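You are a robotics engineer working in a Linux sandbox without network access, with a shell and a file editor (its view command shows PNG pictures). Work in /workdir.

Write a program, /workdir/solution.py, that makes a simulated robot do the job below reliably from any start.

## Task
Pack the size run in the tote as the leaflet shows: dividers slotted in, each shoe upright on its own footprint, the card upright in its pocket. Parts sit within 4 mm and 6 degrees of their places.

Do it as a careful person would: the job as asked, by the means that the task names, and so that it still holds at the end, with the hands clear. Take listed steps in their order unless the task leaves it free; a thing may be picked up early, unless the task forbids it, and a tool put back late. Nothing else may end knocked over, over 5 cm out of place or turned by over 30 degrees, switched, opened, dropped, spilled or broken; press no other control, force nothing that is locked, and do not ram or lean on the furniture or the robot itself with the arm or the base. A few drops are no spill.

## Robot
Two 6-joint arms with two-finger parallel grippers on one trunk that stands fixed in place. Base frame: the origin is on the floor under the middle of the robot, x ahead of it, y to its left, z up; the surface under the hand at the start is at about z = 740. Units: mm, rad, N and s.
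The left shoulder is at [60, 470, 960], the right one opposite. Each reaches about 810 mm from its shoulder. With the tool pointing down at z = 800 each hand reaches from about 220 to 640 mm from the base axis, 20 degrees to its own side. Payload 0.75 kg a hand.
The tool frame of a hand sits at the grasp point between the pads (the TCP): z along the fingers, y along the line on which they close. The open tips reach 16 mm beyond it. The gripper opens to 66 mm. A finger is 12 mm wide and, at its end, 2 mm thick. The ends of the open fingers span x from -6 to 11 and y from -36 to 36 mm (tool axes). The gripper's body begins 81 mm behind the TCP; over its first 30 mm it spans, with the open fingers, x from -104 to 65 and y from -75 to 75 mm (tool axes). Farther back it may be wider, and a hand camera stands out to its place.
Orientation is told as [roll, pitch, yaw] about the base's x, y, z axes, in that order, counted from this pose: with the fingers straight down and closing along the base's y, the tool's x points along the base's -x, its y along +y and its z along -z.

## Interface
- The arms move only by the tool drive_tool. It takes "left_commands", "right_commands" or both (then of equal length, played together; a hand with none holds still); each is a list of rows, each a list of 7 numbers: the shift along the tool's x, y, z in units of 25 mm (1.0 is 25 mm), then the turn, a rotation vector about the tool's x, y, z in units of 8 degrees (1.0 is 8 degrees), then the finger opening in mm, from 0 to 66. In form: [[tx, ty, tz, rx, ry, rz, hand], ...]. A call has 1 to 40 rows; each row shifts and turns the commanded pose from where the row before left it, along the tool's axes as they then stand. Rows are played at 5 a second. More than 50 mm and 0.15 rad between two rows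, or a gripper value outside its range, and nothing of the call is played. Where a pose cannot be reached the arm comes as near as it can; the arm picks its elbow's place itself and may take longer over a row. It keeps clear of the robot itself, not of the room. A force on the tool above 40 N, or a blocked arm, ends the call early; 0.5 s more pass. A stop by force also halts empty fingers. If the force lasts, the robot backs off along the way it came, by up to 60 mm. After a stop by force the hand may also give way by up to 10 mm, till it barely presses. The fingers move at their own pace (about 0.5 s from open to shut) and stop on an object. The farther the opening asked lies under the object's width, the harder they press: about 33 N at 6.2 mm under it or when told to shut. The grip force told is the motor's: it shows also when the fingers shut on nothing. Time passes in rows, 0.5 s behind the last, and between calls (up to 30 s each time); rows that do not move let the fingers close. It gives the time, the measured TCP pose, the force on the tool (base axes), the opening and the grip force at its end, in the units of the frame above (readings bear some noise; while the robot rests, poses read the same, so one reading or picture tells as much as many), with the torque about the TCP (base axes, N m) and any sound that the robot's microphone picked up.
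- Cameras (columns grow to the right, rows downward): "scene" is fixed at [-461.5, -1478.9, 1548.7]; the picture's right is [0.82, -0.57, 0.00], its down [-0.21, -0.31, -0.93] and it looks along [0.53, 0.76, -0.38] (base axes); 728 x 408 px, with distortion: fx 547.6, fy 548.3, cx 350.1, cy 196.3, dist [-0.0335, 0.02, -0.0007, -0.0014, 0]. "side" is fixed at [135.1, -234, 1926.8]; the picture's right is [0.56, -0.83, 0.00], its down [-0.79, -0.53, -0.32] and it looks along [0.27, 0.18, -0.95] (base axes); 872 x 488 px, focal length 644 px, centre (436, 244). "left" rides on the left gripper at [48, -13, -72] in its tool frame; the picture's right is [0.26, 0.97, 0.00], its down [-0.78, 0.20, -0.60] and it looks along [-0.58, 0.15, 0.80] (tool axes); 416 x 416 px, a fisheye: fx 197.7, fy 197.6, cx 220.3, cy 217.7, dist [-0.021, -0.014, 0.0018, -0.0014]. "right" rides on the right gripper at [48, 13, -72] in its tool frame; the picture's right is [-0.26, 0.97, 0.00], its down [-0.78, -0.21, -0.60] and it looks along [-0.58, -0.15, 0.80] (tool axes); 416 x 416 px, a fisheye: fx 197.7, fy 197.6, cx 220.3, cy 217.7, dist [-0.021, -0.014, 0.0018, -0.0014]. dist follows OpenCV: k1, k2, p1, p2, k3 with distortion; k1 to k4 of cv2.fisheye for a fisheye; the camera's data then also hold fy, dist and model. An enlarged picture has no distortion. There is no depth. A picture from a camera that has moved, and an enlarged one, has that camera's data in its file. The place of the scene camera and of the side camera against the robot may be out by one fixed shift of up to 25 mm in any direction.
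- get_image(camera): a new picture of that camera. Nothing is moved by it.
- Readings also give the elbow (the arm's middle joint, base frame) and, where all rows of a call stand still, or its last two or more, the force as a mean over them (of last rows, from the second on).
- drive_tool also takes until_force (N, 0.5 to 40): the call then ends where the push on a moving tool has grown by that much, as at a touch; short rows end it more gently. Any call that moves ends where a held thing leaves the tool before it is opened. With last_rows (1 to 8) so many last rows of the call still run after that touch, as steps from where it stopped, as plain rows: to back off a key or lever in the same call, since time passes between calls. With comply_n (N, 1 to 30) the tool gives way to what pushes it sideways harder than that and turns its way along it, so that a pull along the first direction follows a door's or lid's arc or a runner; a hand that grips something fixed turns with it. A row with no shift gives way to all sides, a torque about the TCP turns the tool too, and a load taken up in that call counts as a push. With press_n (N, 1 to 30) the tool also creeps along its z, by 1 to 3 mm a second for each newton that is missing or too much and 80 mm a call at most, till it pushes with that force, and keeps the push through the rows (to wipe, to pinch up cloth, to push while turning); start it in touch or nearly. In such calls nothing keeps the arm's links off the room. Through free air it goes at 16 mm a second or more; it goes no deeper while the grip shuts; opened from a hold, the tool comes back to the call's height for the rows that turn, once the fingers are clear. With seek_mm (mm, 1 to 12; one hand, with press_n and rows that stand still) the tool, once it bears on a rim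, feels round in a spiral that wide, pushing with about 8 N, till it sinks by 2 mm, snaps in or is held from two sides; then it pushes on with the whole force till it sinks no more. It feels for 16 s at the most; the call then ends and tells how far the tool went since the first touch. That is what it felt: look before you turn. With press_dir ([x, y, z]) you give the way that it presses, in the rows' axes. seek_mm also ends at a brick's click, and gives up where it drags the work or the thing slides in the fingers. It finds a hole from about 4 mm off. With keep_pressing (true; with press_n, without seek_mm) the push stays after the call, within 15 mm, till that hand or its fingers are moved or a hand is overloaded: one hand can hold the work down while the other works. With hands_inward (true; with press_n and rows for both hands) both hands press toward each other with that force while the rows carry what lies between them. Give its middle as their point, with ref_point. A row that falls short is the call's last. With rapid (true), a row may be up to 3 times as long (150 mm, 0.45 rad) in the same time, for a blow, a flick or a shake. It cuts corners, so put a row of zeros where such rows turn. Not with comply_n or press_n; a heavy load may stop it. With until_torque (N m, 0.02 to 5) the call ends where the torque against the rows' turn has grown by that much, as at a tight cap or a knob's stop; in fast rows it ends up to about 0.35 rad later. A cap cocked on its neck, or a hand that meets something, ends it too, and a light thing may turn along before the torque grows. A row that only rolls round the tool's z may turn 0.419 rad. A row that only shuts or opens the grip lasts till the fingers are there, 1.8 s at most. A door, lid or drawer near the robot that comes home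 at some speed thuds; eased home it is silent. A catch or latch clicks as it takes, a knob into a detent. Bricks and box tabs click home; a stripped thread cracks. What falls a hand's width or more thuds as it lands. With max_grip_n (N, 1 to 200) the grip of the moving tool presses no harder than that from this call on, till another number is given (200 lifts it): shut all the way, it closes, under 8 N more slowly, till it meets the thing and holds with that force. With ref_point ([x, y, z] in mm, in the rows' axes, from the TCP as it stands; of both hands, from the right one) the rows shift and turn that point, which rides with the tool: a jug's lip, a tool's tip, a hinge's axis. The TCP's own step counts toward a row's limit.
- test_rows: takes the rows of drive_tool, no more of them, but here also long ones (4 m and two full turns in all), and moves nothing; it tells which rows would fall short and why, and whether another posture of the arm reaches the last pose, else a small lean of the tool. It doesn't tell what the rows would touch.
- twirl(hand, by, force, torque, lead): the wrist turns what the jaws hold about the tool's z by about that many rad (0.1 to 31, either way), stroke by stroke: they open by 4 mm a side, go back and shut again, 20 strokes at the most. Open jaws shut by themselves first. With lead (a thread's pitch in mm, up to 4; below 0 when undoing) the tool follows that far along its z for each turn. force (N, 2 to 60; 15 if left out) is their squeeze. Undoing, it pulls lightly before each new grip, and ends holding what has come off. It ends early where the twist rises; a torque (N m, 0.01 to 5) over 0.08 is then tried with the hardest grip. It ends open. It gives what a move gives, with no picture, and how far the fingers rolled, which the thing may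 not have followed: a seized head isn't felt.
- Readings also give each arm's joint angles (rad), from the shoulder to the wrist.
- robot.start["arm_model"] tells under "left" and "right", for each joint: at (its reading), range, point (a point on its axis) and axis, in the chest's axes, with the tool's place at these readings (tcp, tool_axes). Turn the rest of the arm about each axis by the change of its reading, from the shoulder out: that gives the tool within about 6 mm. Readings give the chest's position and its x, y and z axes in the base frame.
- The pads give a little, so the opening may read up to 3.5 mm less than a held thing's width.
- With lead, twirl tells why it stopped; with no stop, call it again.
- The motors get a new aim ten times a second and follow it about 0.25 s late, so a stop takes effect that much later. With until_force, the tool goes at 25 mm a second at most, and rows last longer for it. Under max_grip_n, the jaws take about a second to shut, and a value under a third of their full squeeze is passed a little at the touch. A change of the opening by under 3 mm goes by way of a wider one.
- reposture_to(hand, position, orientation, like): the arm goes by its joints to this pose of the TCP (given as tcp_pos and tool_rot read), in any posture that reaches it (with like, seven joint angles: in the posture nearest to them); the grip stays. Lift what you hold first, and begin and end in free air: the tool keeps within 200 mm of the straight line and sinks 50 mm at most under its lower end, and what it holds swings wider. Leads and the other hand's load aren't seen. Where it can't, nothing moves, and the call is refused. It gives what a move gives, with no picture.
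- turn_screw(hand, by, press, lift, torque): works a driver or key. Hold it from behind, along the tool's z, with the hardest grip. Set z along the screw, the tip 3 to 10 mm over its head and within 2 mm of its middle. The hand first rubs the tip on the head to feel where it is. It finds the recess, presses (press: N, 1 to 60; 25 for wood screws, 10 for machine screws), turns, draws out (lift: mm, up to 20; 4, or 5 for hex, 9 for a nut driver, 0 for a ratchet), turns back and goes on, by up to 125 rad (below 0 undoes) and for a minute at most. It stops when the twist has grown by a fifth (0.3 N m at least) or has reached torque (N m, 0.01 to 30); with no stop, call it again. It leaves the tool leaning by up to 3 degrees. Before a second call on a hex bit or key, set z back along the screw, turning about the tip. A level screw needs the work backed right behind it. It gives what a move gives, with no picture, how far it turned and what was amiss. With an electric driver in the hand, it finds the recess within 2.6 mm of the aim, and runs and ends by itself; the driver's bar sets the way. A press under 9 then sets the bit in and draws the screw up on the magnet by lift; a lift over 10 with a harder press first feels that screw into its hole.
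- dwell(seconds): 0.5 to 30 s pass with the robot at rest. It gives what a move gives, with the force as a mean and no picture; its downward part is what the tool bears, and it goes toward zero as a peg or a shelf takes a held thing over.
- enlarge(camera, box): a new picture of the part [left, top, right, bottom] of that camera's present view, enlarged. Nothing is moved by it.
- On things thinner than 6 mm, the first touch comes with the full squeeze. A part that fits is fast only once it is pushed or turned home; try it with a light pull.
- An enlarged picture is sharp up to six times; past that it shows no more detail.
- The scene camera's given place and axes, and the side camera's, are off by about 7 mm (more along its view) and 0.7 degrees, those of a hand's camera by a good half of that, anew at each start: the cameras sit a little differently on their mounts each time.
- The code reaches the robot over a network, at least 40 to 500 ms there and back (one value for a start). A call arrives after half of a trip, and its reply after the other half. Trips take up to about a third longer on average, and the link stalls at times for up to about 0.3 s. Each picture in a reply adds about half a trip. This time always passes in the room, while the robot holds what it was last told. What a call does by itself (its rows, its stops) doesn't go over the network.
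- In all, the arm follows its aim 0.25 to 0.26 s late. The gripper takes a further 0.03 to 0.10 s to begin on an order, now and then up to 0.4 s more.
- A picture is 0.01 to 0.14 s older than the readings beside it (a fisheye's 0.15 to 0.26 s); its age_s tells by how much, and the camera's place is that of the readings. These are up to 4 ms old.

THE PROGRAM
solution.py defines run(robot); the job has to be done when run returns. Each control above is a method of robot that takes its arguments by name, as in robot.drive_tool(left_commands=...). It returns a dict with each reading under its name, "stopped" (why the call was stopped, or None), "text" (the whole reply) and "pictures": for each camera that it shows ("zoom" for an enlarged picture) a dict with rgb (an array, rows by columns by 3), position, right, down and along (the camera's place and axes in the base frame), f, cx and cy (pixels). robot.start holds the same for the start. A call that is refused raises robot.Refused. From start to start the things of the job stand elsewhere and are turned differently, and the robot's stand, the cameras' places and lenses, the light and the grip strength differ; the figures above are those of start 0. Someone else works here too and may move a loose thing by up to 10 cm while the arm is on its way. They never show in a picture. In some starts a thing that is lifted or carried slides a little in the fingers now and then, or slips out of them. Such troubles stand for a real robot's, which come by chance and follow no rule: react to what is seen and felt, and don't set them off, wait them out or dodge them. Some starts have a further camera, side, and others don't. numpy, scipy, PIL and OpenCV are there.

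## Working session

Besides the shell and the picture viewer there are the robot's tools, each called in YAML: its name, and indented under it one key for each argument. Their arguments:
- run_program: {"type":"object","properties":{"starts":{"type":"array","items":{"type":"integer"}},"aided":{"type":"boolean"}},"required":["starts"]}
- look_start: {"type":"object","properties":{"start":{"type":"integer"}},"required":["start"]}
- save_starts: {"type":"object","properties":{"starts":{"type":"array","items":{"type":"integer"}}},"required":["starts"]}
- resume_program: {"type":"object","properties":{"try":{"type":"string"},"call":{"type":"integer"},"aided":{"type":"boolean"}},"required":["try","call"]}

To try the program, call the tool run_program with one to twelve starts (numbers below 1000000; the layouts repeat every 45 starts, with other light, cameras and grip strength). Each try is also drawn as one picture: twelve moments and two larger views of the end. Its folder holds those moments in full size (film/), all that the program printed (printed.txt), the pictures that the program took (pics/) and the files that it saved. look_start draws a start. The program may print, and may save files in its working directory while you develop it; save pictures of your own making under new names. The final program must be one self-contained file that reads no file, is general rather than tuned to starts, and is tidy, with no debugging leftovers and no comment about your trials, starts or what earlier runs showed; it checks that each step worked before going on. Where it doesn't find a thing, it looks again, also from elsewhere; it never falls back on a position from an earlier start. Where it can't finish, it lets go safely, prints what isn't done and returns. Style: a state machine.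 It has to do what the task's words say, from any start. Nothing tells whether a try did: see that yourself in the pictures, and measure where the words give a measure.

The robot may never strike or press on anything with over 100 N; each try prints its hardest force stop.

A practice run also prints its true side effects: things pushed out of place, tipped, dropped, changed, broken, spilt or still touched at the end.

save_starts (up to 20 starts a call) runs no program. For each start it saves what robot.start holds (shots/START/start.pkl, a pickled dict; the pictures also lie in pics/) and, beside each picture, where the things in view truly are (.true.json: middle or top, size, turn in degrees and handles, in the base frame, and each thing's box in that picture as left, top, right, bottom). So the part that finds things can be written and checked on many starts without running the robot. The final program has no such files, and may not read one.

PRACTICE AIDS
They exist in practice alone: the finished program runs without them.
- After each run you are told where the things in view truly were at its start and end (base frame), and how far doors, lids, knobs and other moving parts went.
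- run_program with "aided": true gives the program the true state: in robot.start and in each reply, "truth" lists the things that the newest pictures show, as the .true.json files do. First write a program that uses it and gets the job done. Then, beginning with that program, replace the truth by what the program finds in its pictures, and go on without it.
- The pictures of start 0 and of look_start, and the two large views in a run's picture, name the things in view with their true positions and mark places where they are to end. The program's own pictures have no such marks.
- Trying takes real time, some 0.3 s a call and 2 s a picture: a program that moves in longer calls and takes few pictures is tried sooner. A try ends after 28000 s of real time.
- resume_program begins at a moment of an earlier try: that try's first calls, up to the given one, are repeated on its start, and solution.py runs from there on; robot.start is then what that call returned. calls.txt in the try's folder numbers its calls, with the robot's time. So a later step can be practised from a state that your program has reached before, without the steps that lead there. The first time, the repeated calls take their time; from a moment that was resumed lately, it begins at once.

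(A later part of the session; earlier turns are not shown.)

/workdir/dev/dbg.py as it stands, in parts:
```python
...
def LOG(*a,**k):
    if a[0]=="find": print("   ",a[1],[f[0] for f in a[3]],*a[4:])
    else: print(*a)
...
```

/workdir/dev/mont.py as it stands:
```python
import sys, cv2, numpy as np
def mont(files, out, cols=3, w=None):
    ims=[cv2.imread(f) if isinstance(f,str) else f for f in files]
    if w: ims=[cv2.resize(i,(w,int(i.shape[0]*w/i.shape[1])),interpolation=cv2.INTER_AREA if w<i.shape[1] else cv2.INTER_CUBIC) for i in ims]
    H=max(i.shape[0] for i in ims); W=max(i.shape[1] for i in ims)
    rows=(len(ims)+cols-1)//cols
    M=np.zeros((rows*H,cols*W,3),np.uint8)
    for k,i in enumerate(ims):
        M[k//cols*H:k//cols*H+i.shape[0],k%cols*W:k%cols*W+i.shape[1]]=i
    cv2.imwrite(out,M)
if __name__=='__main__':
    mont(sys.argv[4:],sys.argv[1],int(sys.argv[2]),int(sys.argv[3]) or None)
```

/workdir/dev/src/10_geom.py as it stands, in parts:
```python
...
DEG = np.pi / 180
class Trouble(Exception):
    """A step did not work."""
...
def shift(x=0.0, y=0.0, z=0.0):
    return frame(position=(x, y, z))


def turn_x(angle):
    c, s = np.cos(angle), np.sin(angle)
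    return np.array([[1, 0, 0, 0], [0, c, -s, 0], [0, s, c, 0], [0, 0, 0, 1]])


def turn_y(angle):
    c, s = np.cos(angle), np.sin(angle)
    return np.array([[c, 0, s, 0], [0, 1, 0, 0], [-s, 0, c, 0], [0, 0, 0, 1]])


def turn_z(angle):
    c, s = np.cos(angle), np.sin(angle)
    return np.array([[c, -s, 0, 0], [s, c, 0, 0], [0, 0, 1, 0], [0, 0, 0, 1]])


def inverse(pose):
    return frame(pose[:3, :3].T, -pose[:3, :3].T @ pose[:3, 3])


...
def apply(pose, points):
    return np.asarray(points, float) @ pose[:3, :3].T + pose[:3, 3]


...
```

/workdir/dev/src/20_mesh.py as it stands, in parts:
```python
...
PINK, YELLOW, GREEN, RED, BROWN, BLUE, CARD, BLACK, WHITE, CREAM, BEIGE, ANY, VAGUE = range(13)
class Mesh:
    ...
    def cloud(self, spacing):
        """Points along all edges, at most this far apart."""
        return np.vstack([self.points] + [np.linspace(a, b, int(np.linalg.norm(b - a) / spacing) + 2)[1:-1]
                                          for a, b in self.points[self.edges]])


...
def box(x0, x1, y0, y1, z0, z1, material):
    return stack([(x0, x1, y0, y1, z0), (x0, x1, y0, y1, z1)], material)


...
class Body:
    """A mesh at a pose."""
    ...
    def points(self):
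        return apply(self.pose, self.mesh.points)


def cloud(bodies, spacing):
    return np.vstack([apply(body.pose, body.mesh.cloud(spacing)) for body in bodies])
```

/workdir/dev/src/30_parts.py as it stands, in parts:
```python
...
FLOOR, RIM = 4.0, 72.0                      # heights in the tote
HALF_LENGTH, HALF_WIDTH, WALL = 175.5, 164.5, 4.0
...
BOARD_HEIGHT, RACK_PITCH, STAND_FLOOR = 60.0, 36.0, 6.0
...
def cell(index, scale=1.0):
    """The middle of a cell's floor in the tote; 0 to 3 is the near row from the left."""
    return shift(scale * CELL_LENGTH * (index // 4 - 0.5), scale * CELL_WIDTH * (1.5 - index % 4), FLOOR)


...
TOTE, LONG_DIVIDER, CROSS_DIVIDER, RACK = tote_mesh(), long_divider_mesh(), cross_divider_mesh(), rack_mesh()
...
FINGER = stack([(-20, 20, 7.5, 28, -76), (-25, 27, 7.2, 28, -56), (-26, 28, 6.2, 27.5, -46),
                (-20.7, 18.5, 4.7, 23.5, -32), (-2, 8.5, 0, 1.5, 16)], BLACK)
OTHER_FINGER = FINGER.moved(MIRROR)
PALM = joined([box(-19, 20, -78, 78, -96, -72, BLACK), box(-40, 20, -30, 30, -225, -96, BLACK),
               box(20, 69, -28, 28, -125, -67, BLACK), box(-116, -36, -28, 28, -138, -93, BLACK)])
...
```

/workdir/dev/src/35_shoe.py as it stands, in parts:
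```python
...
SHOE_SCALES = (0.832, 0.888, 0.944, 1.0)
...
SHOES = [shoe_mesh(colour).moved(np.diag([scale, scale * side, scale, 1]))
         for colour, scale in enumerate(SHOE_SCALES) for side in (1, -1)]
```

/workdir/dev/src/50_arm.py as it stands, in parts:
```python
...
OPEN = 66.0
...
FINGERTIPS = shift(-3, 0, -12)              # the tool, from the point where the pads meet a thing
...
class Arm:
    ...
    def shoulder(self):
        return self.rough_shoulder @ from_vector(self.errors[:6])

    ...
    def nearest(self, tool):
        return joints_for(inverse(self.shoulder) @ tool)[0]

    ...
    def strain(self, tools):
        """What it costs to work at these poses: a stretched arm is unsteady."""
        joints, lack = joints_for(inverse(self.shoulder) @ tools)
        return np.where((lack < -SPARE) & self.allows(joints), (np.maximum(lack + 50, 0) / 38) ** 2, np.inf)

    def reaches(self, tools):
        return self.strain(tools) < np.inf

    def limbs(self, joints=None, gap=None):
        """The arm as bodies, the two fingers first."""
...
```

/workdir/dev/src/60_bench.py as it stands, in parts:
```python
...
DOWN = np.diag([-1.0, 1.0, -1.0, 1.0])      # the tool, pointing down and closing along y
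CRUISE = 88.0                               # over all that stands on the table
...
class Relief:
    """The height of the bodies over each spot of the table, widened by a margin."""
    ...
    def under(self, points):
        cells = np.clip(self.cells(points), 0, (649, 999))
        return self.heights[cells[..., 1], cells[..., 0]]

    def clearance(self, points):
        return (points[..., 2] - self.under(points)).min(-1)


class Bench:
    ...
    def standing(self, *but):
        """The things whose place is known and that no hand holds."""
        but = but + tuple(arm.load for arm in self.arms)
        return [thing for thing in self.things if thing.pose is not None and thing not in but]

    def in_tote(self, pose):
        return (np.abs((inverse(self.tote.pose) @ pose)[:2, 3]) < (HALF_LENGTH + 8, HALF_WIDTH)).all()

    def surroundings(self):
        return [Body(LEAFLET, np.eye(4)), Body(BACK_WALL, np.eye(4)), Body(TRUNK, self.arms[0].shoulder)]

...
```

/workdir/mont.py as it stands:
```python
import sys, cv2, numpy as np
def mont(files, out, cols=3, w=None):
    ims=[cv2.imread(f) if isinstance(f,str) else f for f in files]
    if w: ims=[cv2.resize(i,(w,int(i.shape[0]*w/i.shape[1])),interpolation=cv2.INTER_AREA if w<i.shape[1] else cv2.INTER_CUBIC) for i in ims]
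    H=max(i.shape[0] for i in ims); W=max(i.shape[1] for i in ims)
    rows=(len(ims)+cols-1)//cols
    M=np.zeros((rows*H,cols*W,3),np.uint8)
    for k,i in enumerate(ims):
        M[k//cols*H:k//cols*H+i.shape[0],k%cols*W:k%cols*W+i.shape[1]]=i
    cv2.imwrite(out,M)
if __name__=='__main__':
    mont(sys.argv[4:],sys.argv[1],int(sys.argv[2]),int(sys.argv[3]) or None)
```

```bash
cd /workdir && cat > dev/src/70_plan.py <<'EOF'


# ---------------------------------------------------------------- planning

BACK_OFF = shift(z=-55)                     # of a hand from a board that the other one holds
LEG_COST = 2.5                              # of one more regrasp, against the costs of awkward grasps
FINGER_ROOM = box(-60, 20, -62, 62, 0, 60, ANY)     # round a shoe that is yet to be taken


def grasp_table(spots, pitches, rolls, flips):
    """Poses of the tool in a part's frame and their costs, cheapest first; each choice comes with its cost."""
    table = sorted((sum(cost for _, cost in choice), [value for value, _ in choice])
                   for choice in itertools.product(spots, pitches, rolls, flips))
    poses = [shift(*spot) @ turn_y(-pitch * DEG) @ turn_x(roll * DEG) @ DOWN @ turn_z(flip * DEG) @ FINGERTIPS
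             for _, (spot, pitch, roll, flip) in table]
    return np.array(poses), np.array([cost for cost, _ in table])


@functools.lru_cache(maxsize=None)
def hand_cloud(gap):
    fingers = [Body(FINGER, shift(y=gap / 2)), Body(OTHER_FINGER, shift(y=-gap / 2))]
    tips = cloud(fingers, 3)
    return np.vstack([tips[tips[:, 2] > -25], cloud(fingers + [Body(PALM, np.eye(4))], 25)])


class Part(Body):
    """A thing to be packed. Its place is given in the tote; width is what the fingers close on."""

    def __init__(self, name, mesh, material, place, width):
        super().__init__(mesh)
        self.name, self.material, self.place, self.width = name, material, place, width
        self.half = mesh.points[:, 0].max()
        self.stand, self.packed = None, False


class Board(Part):
    """A divider or the card. It fits either way round, and waits in a slot of a stand."""

    turns, opening = (np.eye(4), turn_z(np.pi)), 24.0

    def __init__(self, name, mesh, material, place, depth, stand, slot):
        super().__init__(name, mesh, material, place, np.ptp(mesh.points[:, 1]))
        self.stand, self.slot = stand, shift(0, slot * RACK_PITCH, STAND_FLOOR)
        offsets = [x for x in (0, 14, 26, 45, 70, 100) if x < self.half and (x or mesh is not LONG_DIVIDER)]
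        self.grasps, self.costs = grasp_table(
            [((x, 0, BOARD_HEIGHT - depth), (x / 60) ** 2) for x in {*offsets, *(-x for x in offsets)}],
            [(pitch, (pitch / 40) ** 2) for pitch in range(-60, 61, 10)], [(0, 0)], [(0, 0), (180, 0)])


class Shoe(Part):
    turns, opening = (np.eye(4),), OPEN

    def __init__(self, index):
        colour, scale = index // 2, SHOE_SCALES[index // 2]
        name = f"{('left', 'right')[index % 2]} {('pink', 'yellow', 'green', 'red')[colour]} shoe"
        super().__init__(name, SHOES[index], colour, cell(index, 0.995) @ shift(-0.6), 48 * scale)
        self.grasps, self.costs = grasp_table(
            [((x * scale, 0, top * scale - depth), cost)
             for x, top, depth, cost in ((-20, 62, 13, 0), (-20, 62, 9, 0.6), (-33, 58, 9, 1.8))],
            [(pitch, (pitch / (30 if pitch > 0 else 18)) ** 2) for pitch in range(-20, 56, 5)],
            [(roll, (roll / 7) ** 2) for roll in range(-12, 13, 4)], [(0, 0), (180, 0.45)])


class Leg:
    """An arm takes a part by a grasp and brings it to a goal, given in the tote; with a taker, to the other hand."""

    def __init__(self, part, arm, grasp, opening, goal):
        self.part, self.arm, self.grasp, self.opening, self.goal = part, arm, grasp, opening, goal
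        self.taker, self.tries = None, 0


class Planner:
    """Finds the cheapest way for a part from where it is to its place, among these obstacles."""

    def __init__(self, bench, part, obstacles):
        self.bench, self.part, self.obstacles = bench, part, obstacles
        self.relief = Relief(obstacles + bench.surroundings(), 0)
        self.goals = [bench.tote.pose @ part.place @ turn for turn in part.turns]

    def effort(self, pose):
        """Per arm and grasp: what it costs to take the part from this pose, or to leave it there."""
        tools = np.array([pose, shift(z=CRUISE + 4) @ pose])[:, None] @ self.part.grasps
        return np.float32([arm.strain(tools).max(0) + (self.part.costs + LEG_COST) / 2 for arm in self.bench.arms])

    def crowding(self, pose):
        """Per grasp: 0 if the hand has room with the part at this pose, 1 if it can barely open, else infinite."""
        tools, part = pose @ self.part.grasps, self.part
        gaps = (part.width + 6, part.width) if self.bench.in_tote(pose) else (part.opening + 4, part.width + 10)
        wide, narrow = (self.relief.clearance(hand_cloud(gap) @ tools[:, :3, :3].transpose(0, 2, 1)
                                              + tools[:, None, :3, 3]) > 0 for gap in gaps)
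        return np.select([wide, narrow], [0, 1], np.inf)

    def leg(self, arm, grasp, source, goal):
        tight = source is not None and (self.bench.in_tote(source) or self.crowding(source)[grasp])
        return Leg(self.part, self.bench.arms[arm], self.part.grasps[grasp],
                   self.part.width + 8 if tight else self.part.opening, inverse(self.bench.tote.pose) @ goal)

    def table_spots(self):
        """Poses on the table at which a shoe can be put down for a regrasp."""
        rooms = [Body(FINGER_ROOM, body.pose) for body in self.obstacles if isinstance(body, Shoe) and not body.packed]
        relief, outline = Relief(self.obstacles + rooms, 14), self.part.mesh.points
        poses = [shift(x, self.bench.tote.pose[1, 3] + y * side) @ turn_z(yaw * DEG)
                 for x in range(-135, 130, 35) for y in (215, 235, 260, 310, 370, 430, 490)
                 for side in (1, -1) for yaw in range(0, 360, 30)]
        return [pose for pose in poses
                if apply(pose, outline)[:, 0].max() < HALF_LENGTH and not relief.under(apply(pose, outline)).any()]

    def empty_cells(self):
        cells = [self.bench.tote.pose @ cell(index) for index in range(8)]
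        return [pose for pose in cells if self.relief.under(apply(pose, SHOES[0].points)).max() < 2 * FLOOR]

    def by_relays(self, spots, ends=None):
        """The cost and the first leg of the best way via these spots; ends are other goals, each with its cost."""
        ends = ends or [(goal, 0.0) for goal in self.goals]
        poses, count = [self.part.pose] + spots + [pose for pose, _ in ends], 1 + len(spots)
        effort, checked = np.array([self.effort(pose) for pose in poses]), set()
        while True:
            remaining = np.float32([np.inf] * count + [cost for _, cost in ends])
            for _ in range(3):
                onward = effort + remaining[:, None, None]
                total = effort[:count] + onward.min(0)
                remaining[1:count] = total[1:].min((1, 2))
            if total[0].min() == np.inf:
                return np.inf, None
            stops, grasps = [0], []
            while stops[-1] < count:
                grasps.append(divmod(total[stops[-1]].argmin(), len(self.part.costs)))
                stops.append(onward[:, grasps[-1][0], grasps[-1][1]].argmin())
            if checked.issuperset(stops):
                return total[0].min(), self.leg(*grasps[0], poses[0], poses[stops[1]])
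            for stop in set(stops) - checked:
                effort[stop] += self.crowding(poses[stop])
            checked.update(stops)

    def by_hand_over(self, limit):
        """The cost and the leg of the best way through the air from hand to hand, if it is under the limit."""
        part = self.part
        take, *leave = (self.effort(pose) + self.crowding(pose) + part.costs / 2 + 0.75 * LEG_COST
                        for pose in [part.pose] + self.goals)
        ways = sorted((take[giver, first] + leave[goal][1 - giver, second], giver, first, second, goal)
                      for giver, first in np.argwhere(take < limit) for goal in range(len(leave))
                      for second in np.flatnonzero(leave[goal][1 - giver] < limit))
        hand = hand_cloud(part.opening)
        tree = cKDTree(hand)
        for cost, giver, first, second, goal in itertools.takewhile(lambda way: way[0] < limit, ways):
            between = inverse(part.grasps[first]) @ part.grasps[second]
            if tree.query(apply(between, hand), distance_upper_bound=20)[0].min() > 20:
                taker = self.leg(1 - giver, second, None, self.goals[goal])
                meeting = self.meeting(self.bench.arms[giver], part.grasps[first], taker)
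                if meeting is not None:
                    leg = self.leg(giver, first, part.pose, meeting)
                    leg.taker = taker
                    return cost, leg
        return np.inf, None

    def meeting(self, giver, grasp, taker):
        """A pose in the air at which both hands can hold the part, or None."""
        middle = sum(arm.shoulder[:3, 3] for arm in self.bench.arms) / 2
        relief = Relief(self.obstacles + self.bench.surroundings(), 14)
        found = []
        for x, y, z, yaw in itertools.product((300, 380), (0, -70, 70), (130, 190), range(0, 360, 30)):
            pose = shift(middle[0] + x, middle[1] + y, z) @ turn_z(yaw * DEG)
            holds = [(giver, pose @ grasp), (taker.arm, pose @ taker.grasp)]
            if all(arm.reaches(np.array([tool, tool @ BACK_OFF])).all() for arm, tool in holds):
                joints = np.array([arm.nearest(tool) for arm, tool in holds])
                found.append((((joints - (0, 0, 1.5, 0, 1.2, 0)) ** 2 @ (1, 1, 1, 1, 1, 0.3)).sum(), pose, joints))
        for _, pose, joints in sorted(found, key=lambda entry: entry[0])[:12]:
            one, two = (cloud(arm.limbs(angles)[2:4], 15) for arm, angles in zip((giver, taker.arm), joints))
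            if cKDTree(one).query(two)[0].min() > 24 and relief.clearance(np.vstack([one, two])) > 20:
                return pose
        return None

    def best(self):
        direct = self.by_relays([])
        if direct[0] < 2.4 * LEG_COST:
            return direct
        if isinstance(self.part, Shoe):
            return self.by_relays(self.table_spots() + self.empty_cells())
        return min(direct, self.by_hand_over(direct[0]), key=lambda way: way[0])

    def ahead_of(self, earlier):
        """The leg, if any, by which a shoe had better cross over before the earlier ones fill their cells."""
        bench = self.bench
        later = Planner(bench, self.part, bench.standing(self.part, *earlier)
                        + [Body(part.mesh, bench.tote.pose @ part.place) for part in earlier])
        if_left = np.inf if bench.in_tote(self.part.pose) else later.best()[0]
        if if_left < 4 * LEG_COST:
            return None
        arrival = later.effort(self.goals[0]) + later.crowding(self.goals[0])
        spots = self.table_spots()
        ends = [(spot, (later.effort(spot) + arrival).min()) for spot in spots] + [(self.goals[0], 8 * LEG_COST)]
        cost, leg = self.by_relays(spots + self.empty_cells(), [end for end in ends if end[1] < np.inf])
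        LOG('  ahead', self.part.name, round(float(if_left), 1), round(float(cost), 1))
        return leg if cost < if_left - 0.5 else None


def next_leg(bench, waiting):
    """The leg to be done now, for the parts that are still to be packed, in their order."""
    for index, part in enumerate(waiting):
        if index and isinstance(waiting[0], Shoe) and isinstance(part, Shoe) and part.pose is not None:
            leg = Planner(bench, part, bench.standing(part)).ahead_of(waiting[:index])
            if leg:
                return leg
    cost, leg = Planner(bench, waiting[0], bench.standing(waiting[0])).best()
    LOG('  cost', round(float(cost), 1))
    if cost == np.inf:
        raise Trouble(f"there is no way to bring the {waiting[0].name} to its place")
    return leg


EOF
cat dev/t7.py | head -60; cat dev/dbg.py | head -60; grep -h ' ! ' runs/019*/log.txt | cut -d'!' -f2 | cut -c1-110 | sed 's/[0-9.]\+/N/g' | sort | uniq -c | sort -rn | head
```

```text
from dbg import *
import json
def grasps(sc):
    G=[];C=[];L=[]
    for (x,z,cx),p,r,f in itertools.product(((-20,49,0),(-33,46,1.2),(-45,45,3)),range(-30,61,5),(0,4,-4,8,-8,12,-12),(0,180)):
        G.append(shift(x*sc,0,z*sc)@turn_y(-p*DEG)@turn_x(r*DEG)@DOWN@turn_z(f*DEG)@shift(-3,0,-12)); C.append(cx+(p/(30 if p>0 else 18))**2+(r/7)**2+f/400); L.append((x,p,r,f))
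    o=np.argsort(C); return np.array(G)[o],np.array(C)[o],[L[i] for i in o]
GG=[grasps(s) for s in SHOE_SCALES]
def ok(sign,T):
    q,l=joints_for(inverse(shift(60,470*sign,960))@T); return (l<0)&((q>JOINT_LIMITS[0])&(q<JOINT_LIMITS[1])).all(-1)
def ok2(sign,T): return ok(sign,T)&ok(sign,shift(z=70)@T)
for s in range(20):
    Y=layout(s); T=sum([Y.get(n,[]) for n in ('pink shoe','yellow shoe','green shoe','red shoe','grooved tote')],[])
    if 'grooved tote' not in Y: continue
    P=[shift(*t['centre'][:2],740)@turn_z((t['yaw']+90)*DEG) for t in T if t['name'].endswith('shoe')]
    o=[t for t in T if 'tote' in t['name']][0]['centre']; out=[]
    if len(P)<8: continue
    for i in range(8):
        G,C,L=GG[i//2]; dst=shift(o[0]+3.5,o[1],740)@cell(i); own=1 if P[i][1,3]>0 else -1
        k=np.flatnonzero(ok2(own,P[i]@G)&ok2(own,dst@G)); k2=np.flatnonzero(ok2(-own,dst@G)); k3=np.flatnonzero(ok2(own,dst@G)); k4=np.flatnonzero(ok2(own,P[i]@G))
        if len(k) and C[k[0]]<.7: continue
        d=lambda k:'%.1f'%C[k[0]] if len(k) else '-'
        out.append(f"{i}: {d(k)}{L[k[0]] if len(k) else ''} pick {d(k4)} own {d(k3)} oth {d(k2)}".replace(', ',','))
    print(s,o[:2],' | '.join(out))
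import sys,glob,pickle,time,os
sys.path.insert(0,'/workdir/dev')
for _f in sorted(glob.glob('/workdir/dev/src/*.py')): exec(compile(open(_f).read(),_f,'exec'))
from mont import mont
np.set_printoptions(precision=2,suppress=True,linewidth=200)
PAL=np.array([[255,120,190],[255,220,0],[0,200,90],[255,0,0],[140,80,20],[70,90,200],[255,200,255],[0,0,0],[255,255,255],[230,230,180],[170,160,130],[90,90,90]],np.uint8)
def picpose(p): return frame(Rotation.from_matrix(np.array([p['right'],p['down'],p['along']]).T).as_matrix(),p['position'])
def overlay(view,bodies,others=(),k=2,reach=2,gamma=.8):
    im=cv2.resize((255*np.clip(view.rgb[...,::-1]/255,0,1)**gamma).astype(np.uint8),None,fx=k,fy=k,interpolation=cv2.INTER_CUBIC)
    for b in bodies:
        P,A,M,M2=view.outline(b,list(bodies)+[o for o in others if not any(o is x for x in bodies)])
        if not len(P): continue
        off,found=view.find_borders(P,A,M,M2,reach*max(1,round(view.f/200)))
        for uv,o,f in zip(view.pixels(P),off,found):
            cv2.circle(im,tuple(np.rint(((uv+.5)*k-.5)*16).astype(int)),18,(0,0,255) if not f else (0,255,0) if abs(o)<.8*max(1,view.f/200)**.5 else (255,255,0),-1,cv2.LINE_AA,4)
    return im
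def labels(view,k=2): return cv2.resize(PAL[view.shares.argmax(2)][...,::-1],None,fx=k,fy=k,interpolation=cv2.INTER_NEAREST)
def floor_gains(pic,pose,tote):
    v=View(pic,pose,[1,1,1]); P,A,M,M2=v.outline(tote,[]); off,found=v.find_borders(P,A,M,M2,3); k=found&(M<4)
    t=np.median(tint(v.colours((unit(P)+A*4/v.f)[None])[0])[k],0); d=np.exp((TINTS[BLUE]-t)*1.06); return np.array([d[0],1,d[1]])
def LOG(*a,**k):
    if a[0]=="find": print("   ",a[1],[f[0] for f in a[3]],*a[4:])
    else: print(*a)
def rundir(r): return sorted(glob.glob(f'/workdir/runs/*{r}'))[-1] if isinstance(r,str) else sorted(glob.glob(f'/workdir/runs/*_start{r}'))[-1]
def unpk(l): return [Body(eval(n),p) for n,p in l if n]
def load(r,n):
    d=pickle.load(open(f'{rundir(r)}/v/{n}.pkl','rb')); V=[]
    for x in d['views']:
        v=View(x['picture'],x['pose'],x['gains']); v.covers=unpk(x['covers']); v.truth=x['truth']; v.picture=x['picture']; V.append(v)
    return V,unpk(d['bodies']),unpk(d['others']),d['text']
def grid(ims,cols,w=None,out='/workdir/tmp/a.png'):
    w=w or ims[0].shape[1]; ims=[cv2.resize(i,(w,w),interpolation=cv2.INTER_AREA) for i in ims]; ims+=[ims[0]*0]*(-len(ims)%cols)
    cv2.imwrite(out,np.vstack([np.hstack(ims[i:i+cols]) for i in range(0,len(ims),cols)]))
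import json
def layout(s):
    A=[json.load(open(f))['things'] for f in glob.glob(f'/workdir/shots/{s%45}/pics/*.true.json')]; out={}
    for n in {t['name'] for T in A for t in T}: out[n]=max([[t for t in T if t['name']==n] for T in A],key=len)
    return out
      1  right hand out of reach, approached as far as the arm can: row N (row N: the arm can't take that pose from th
```

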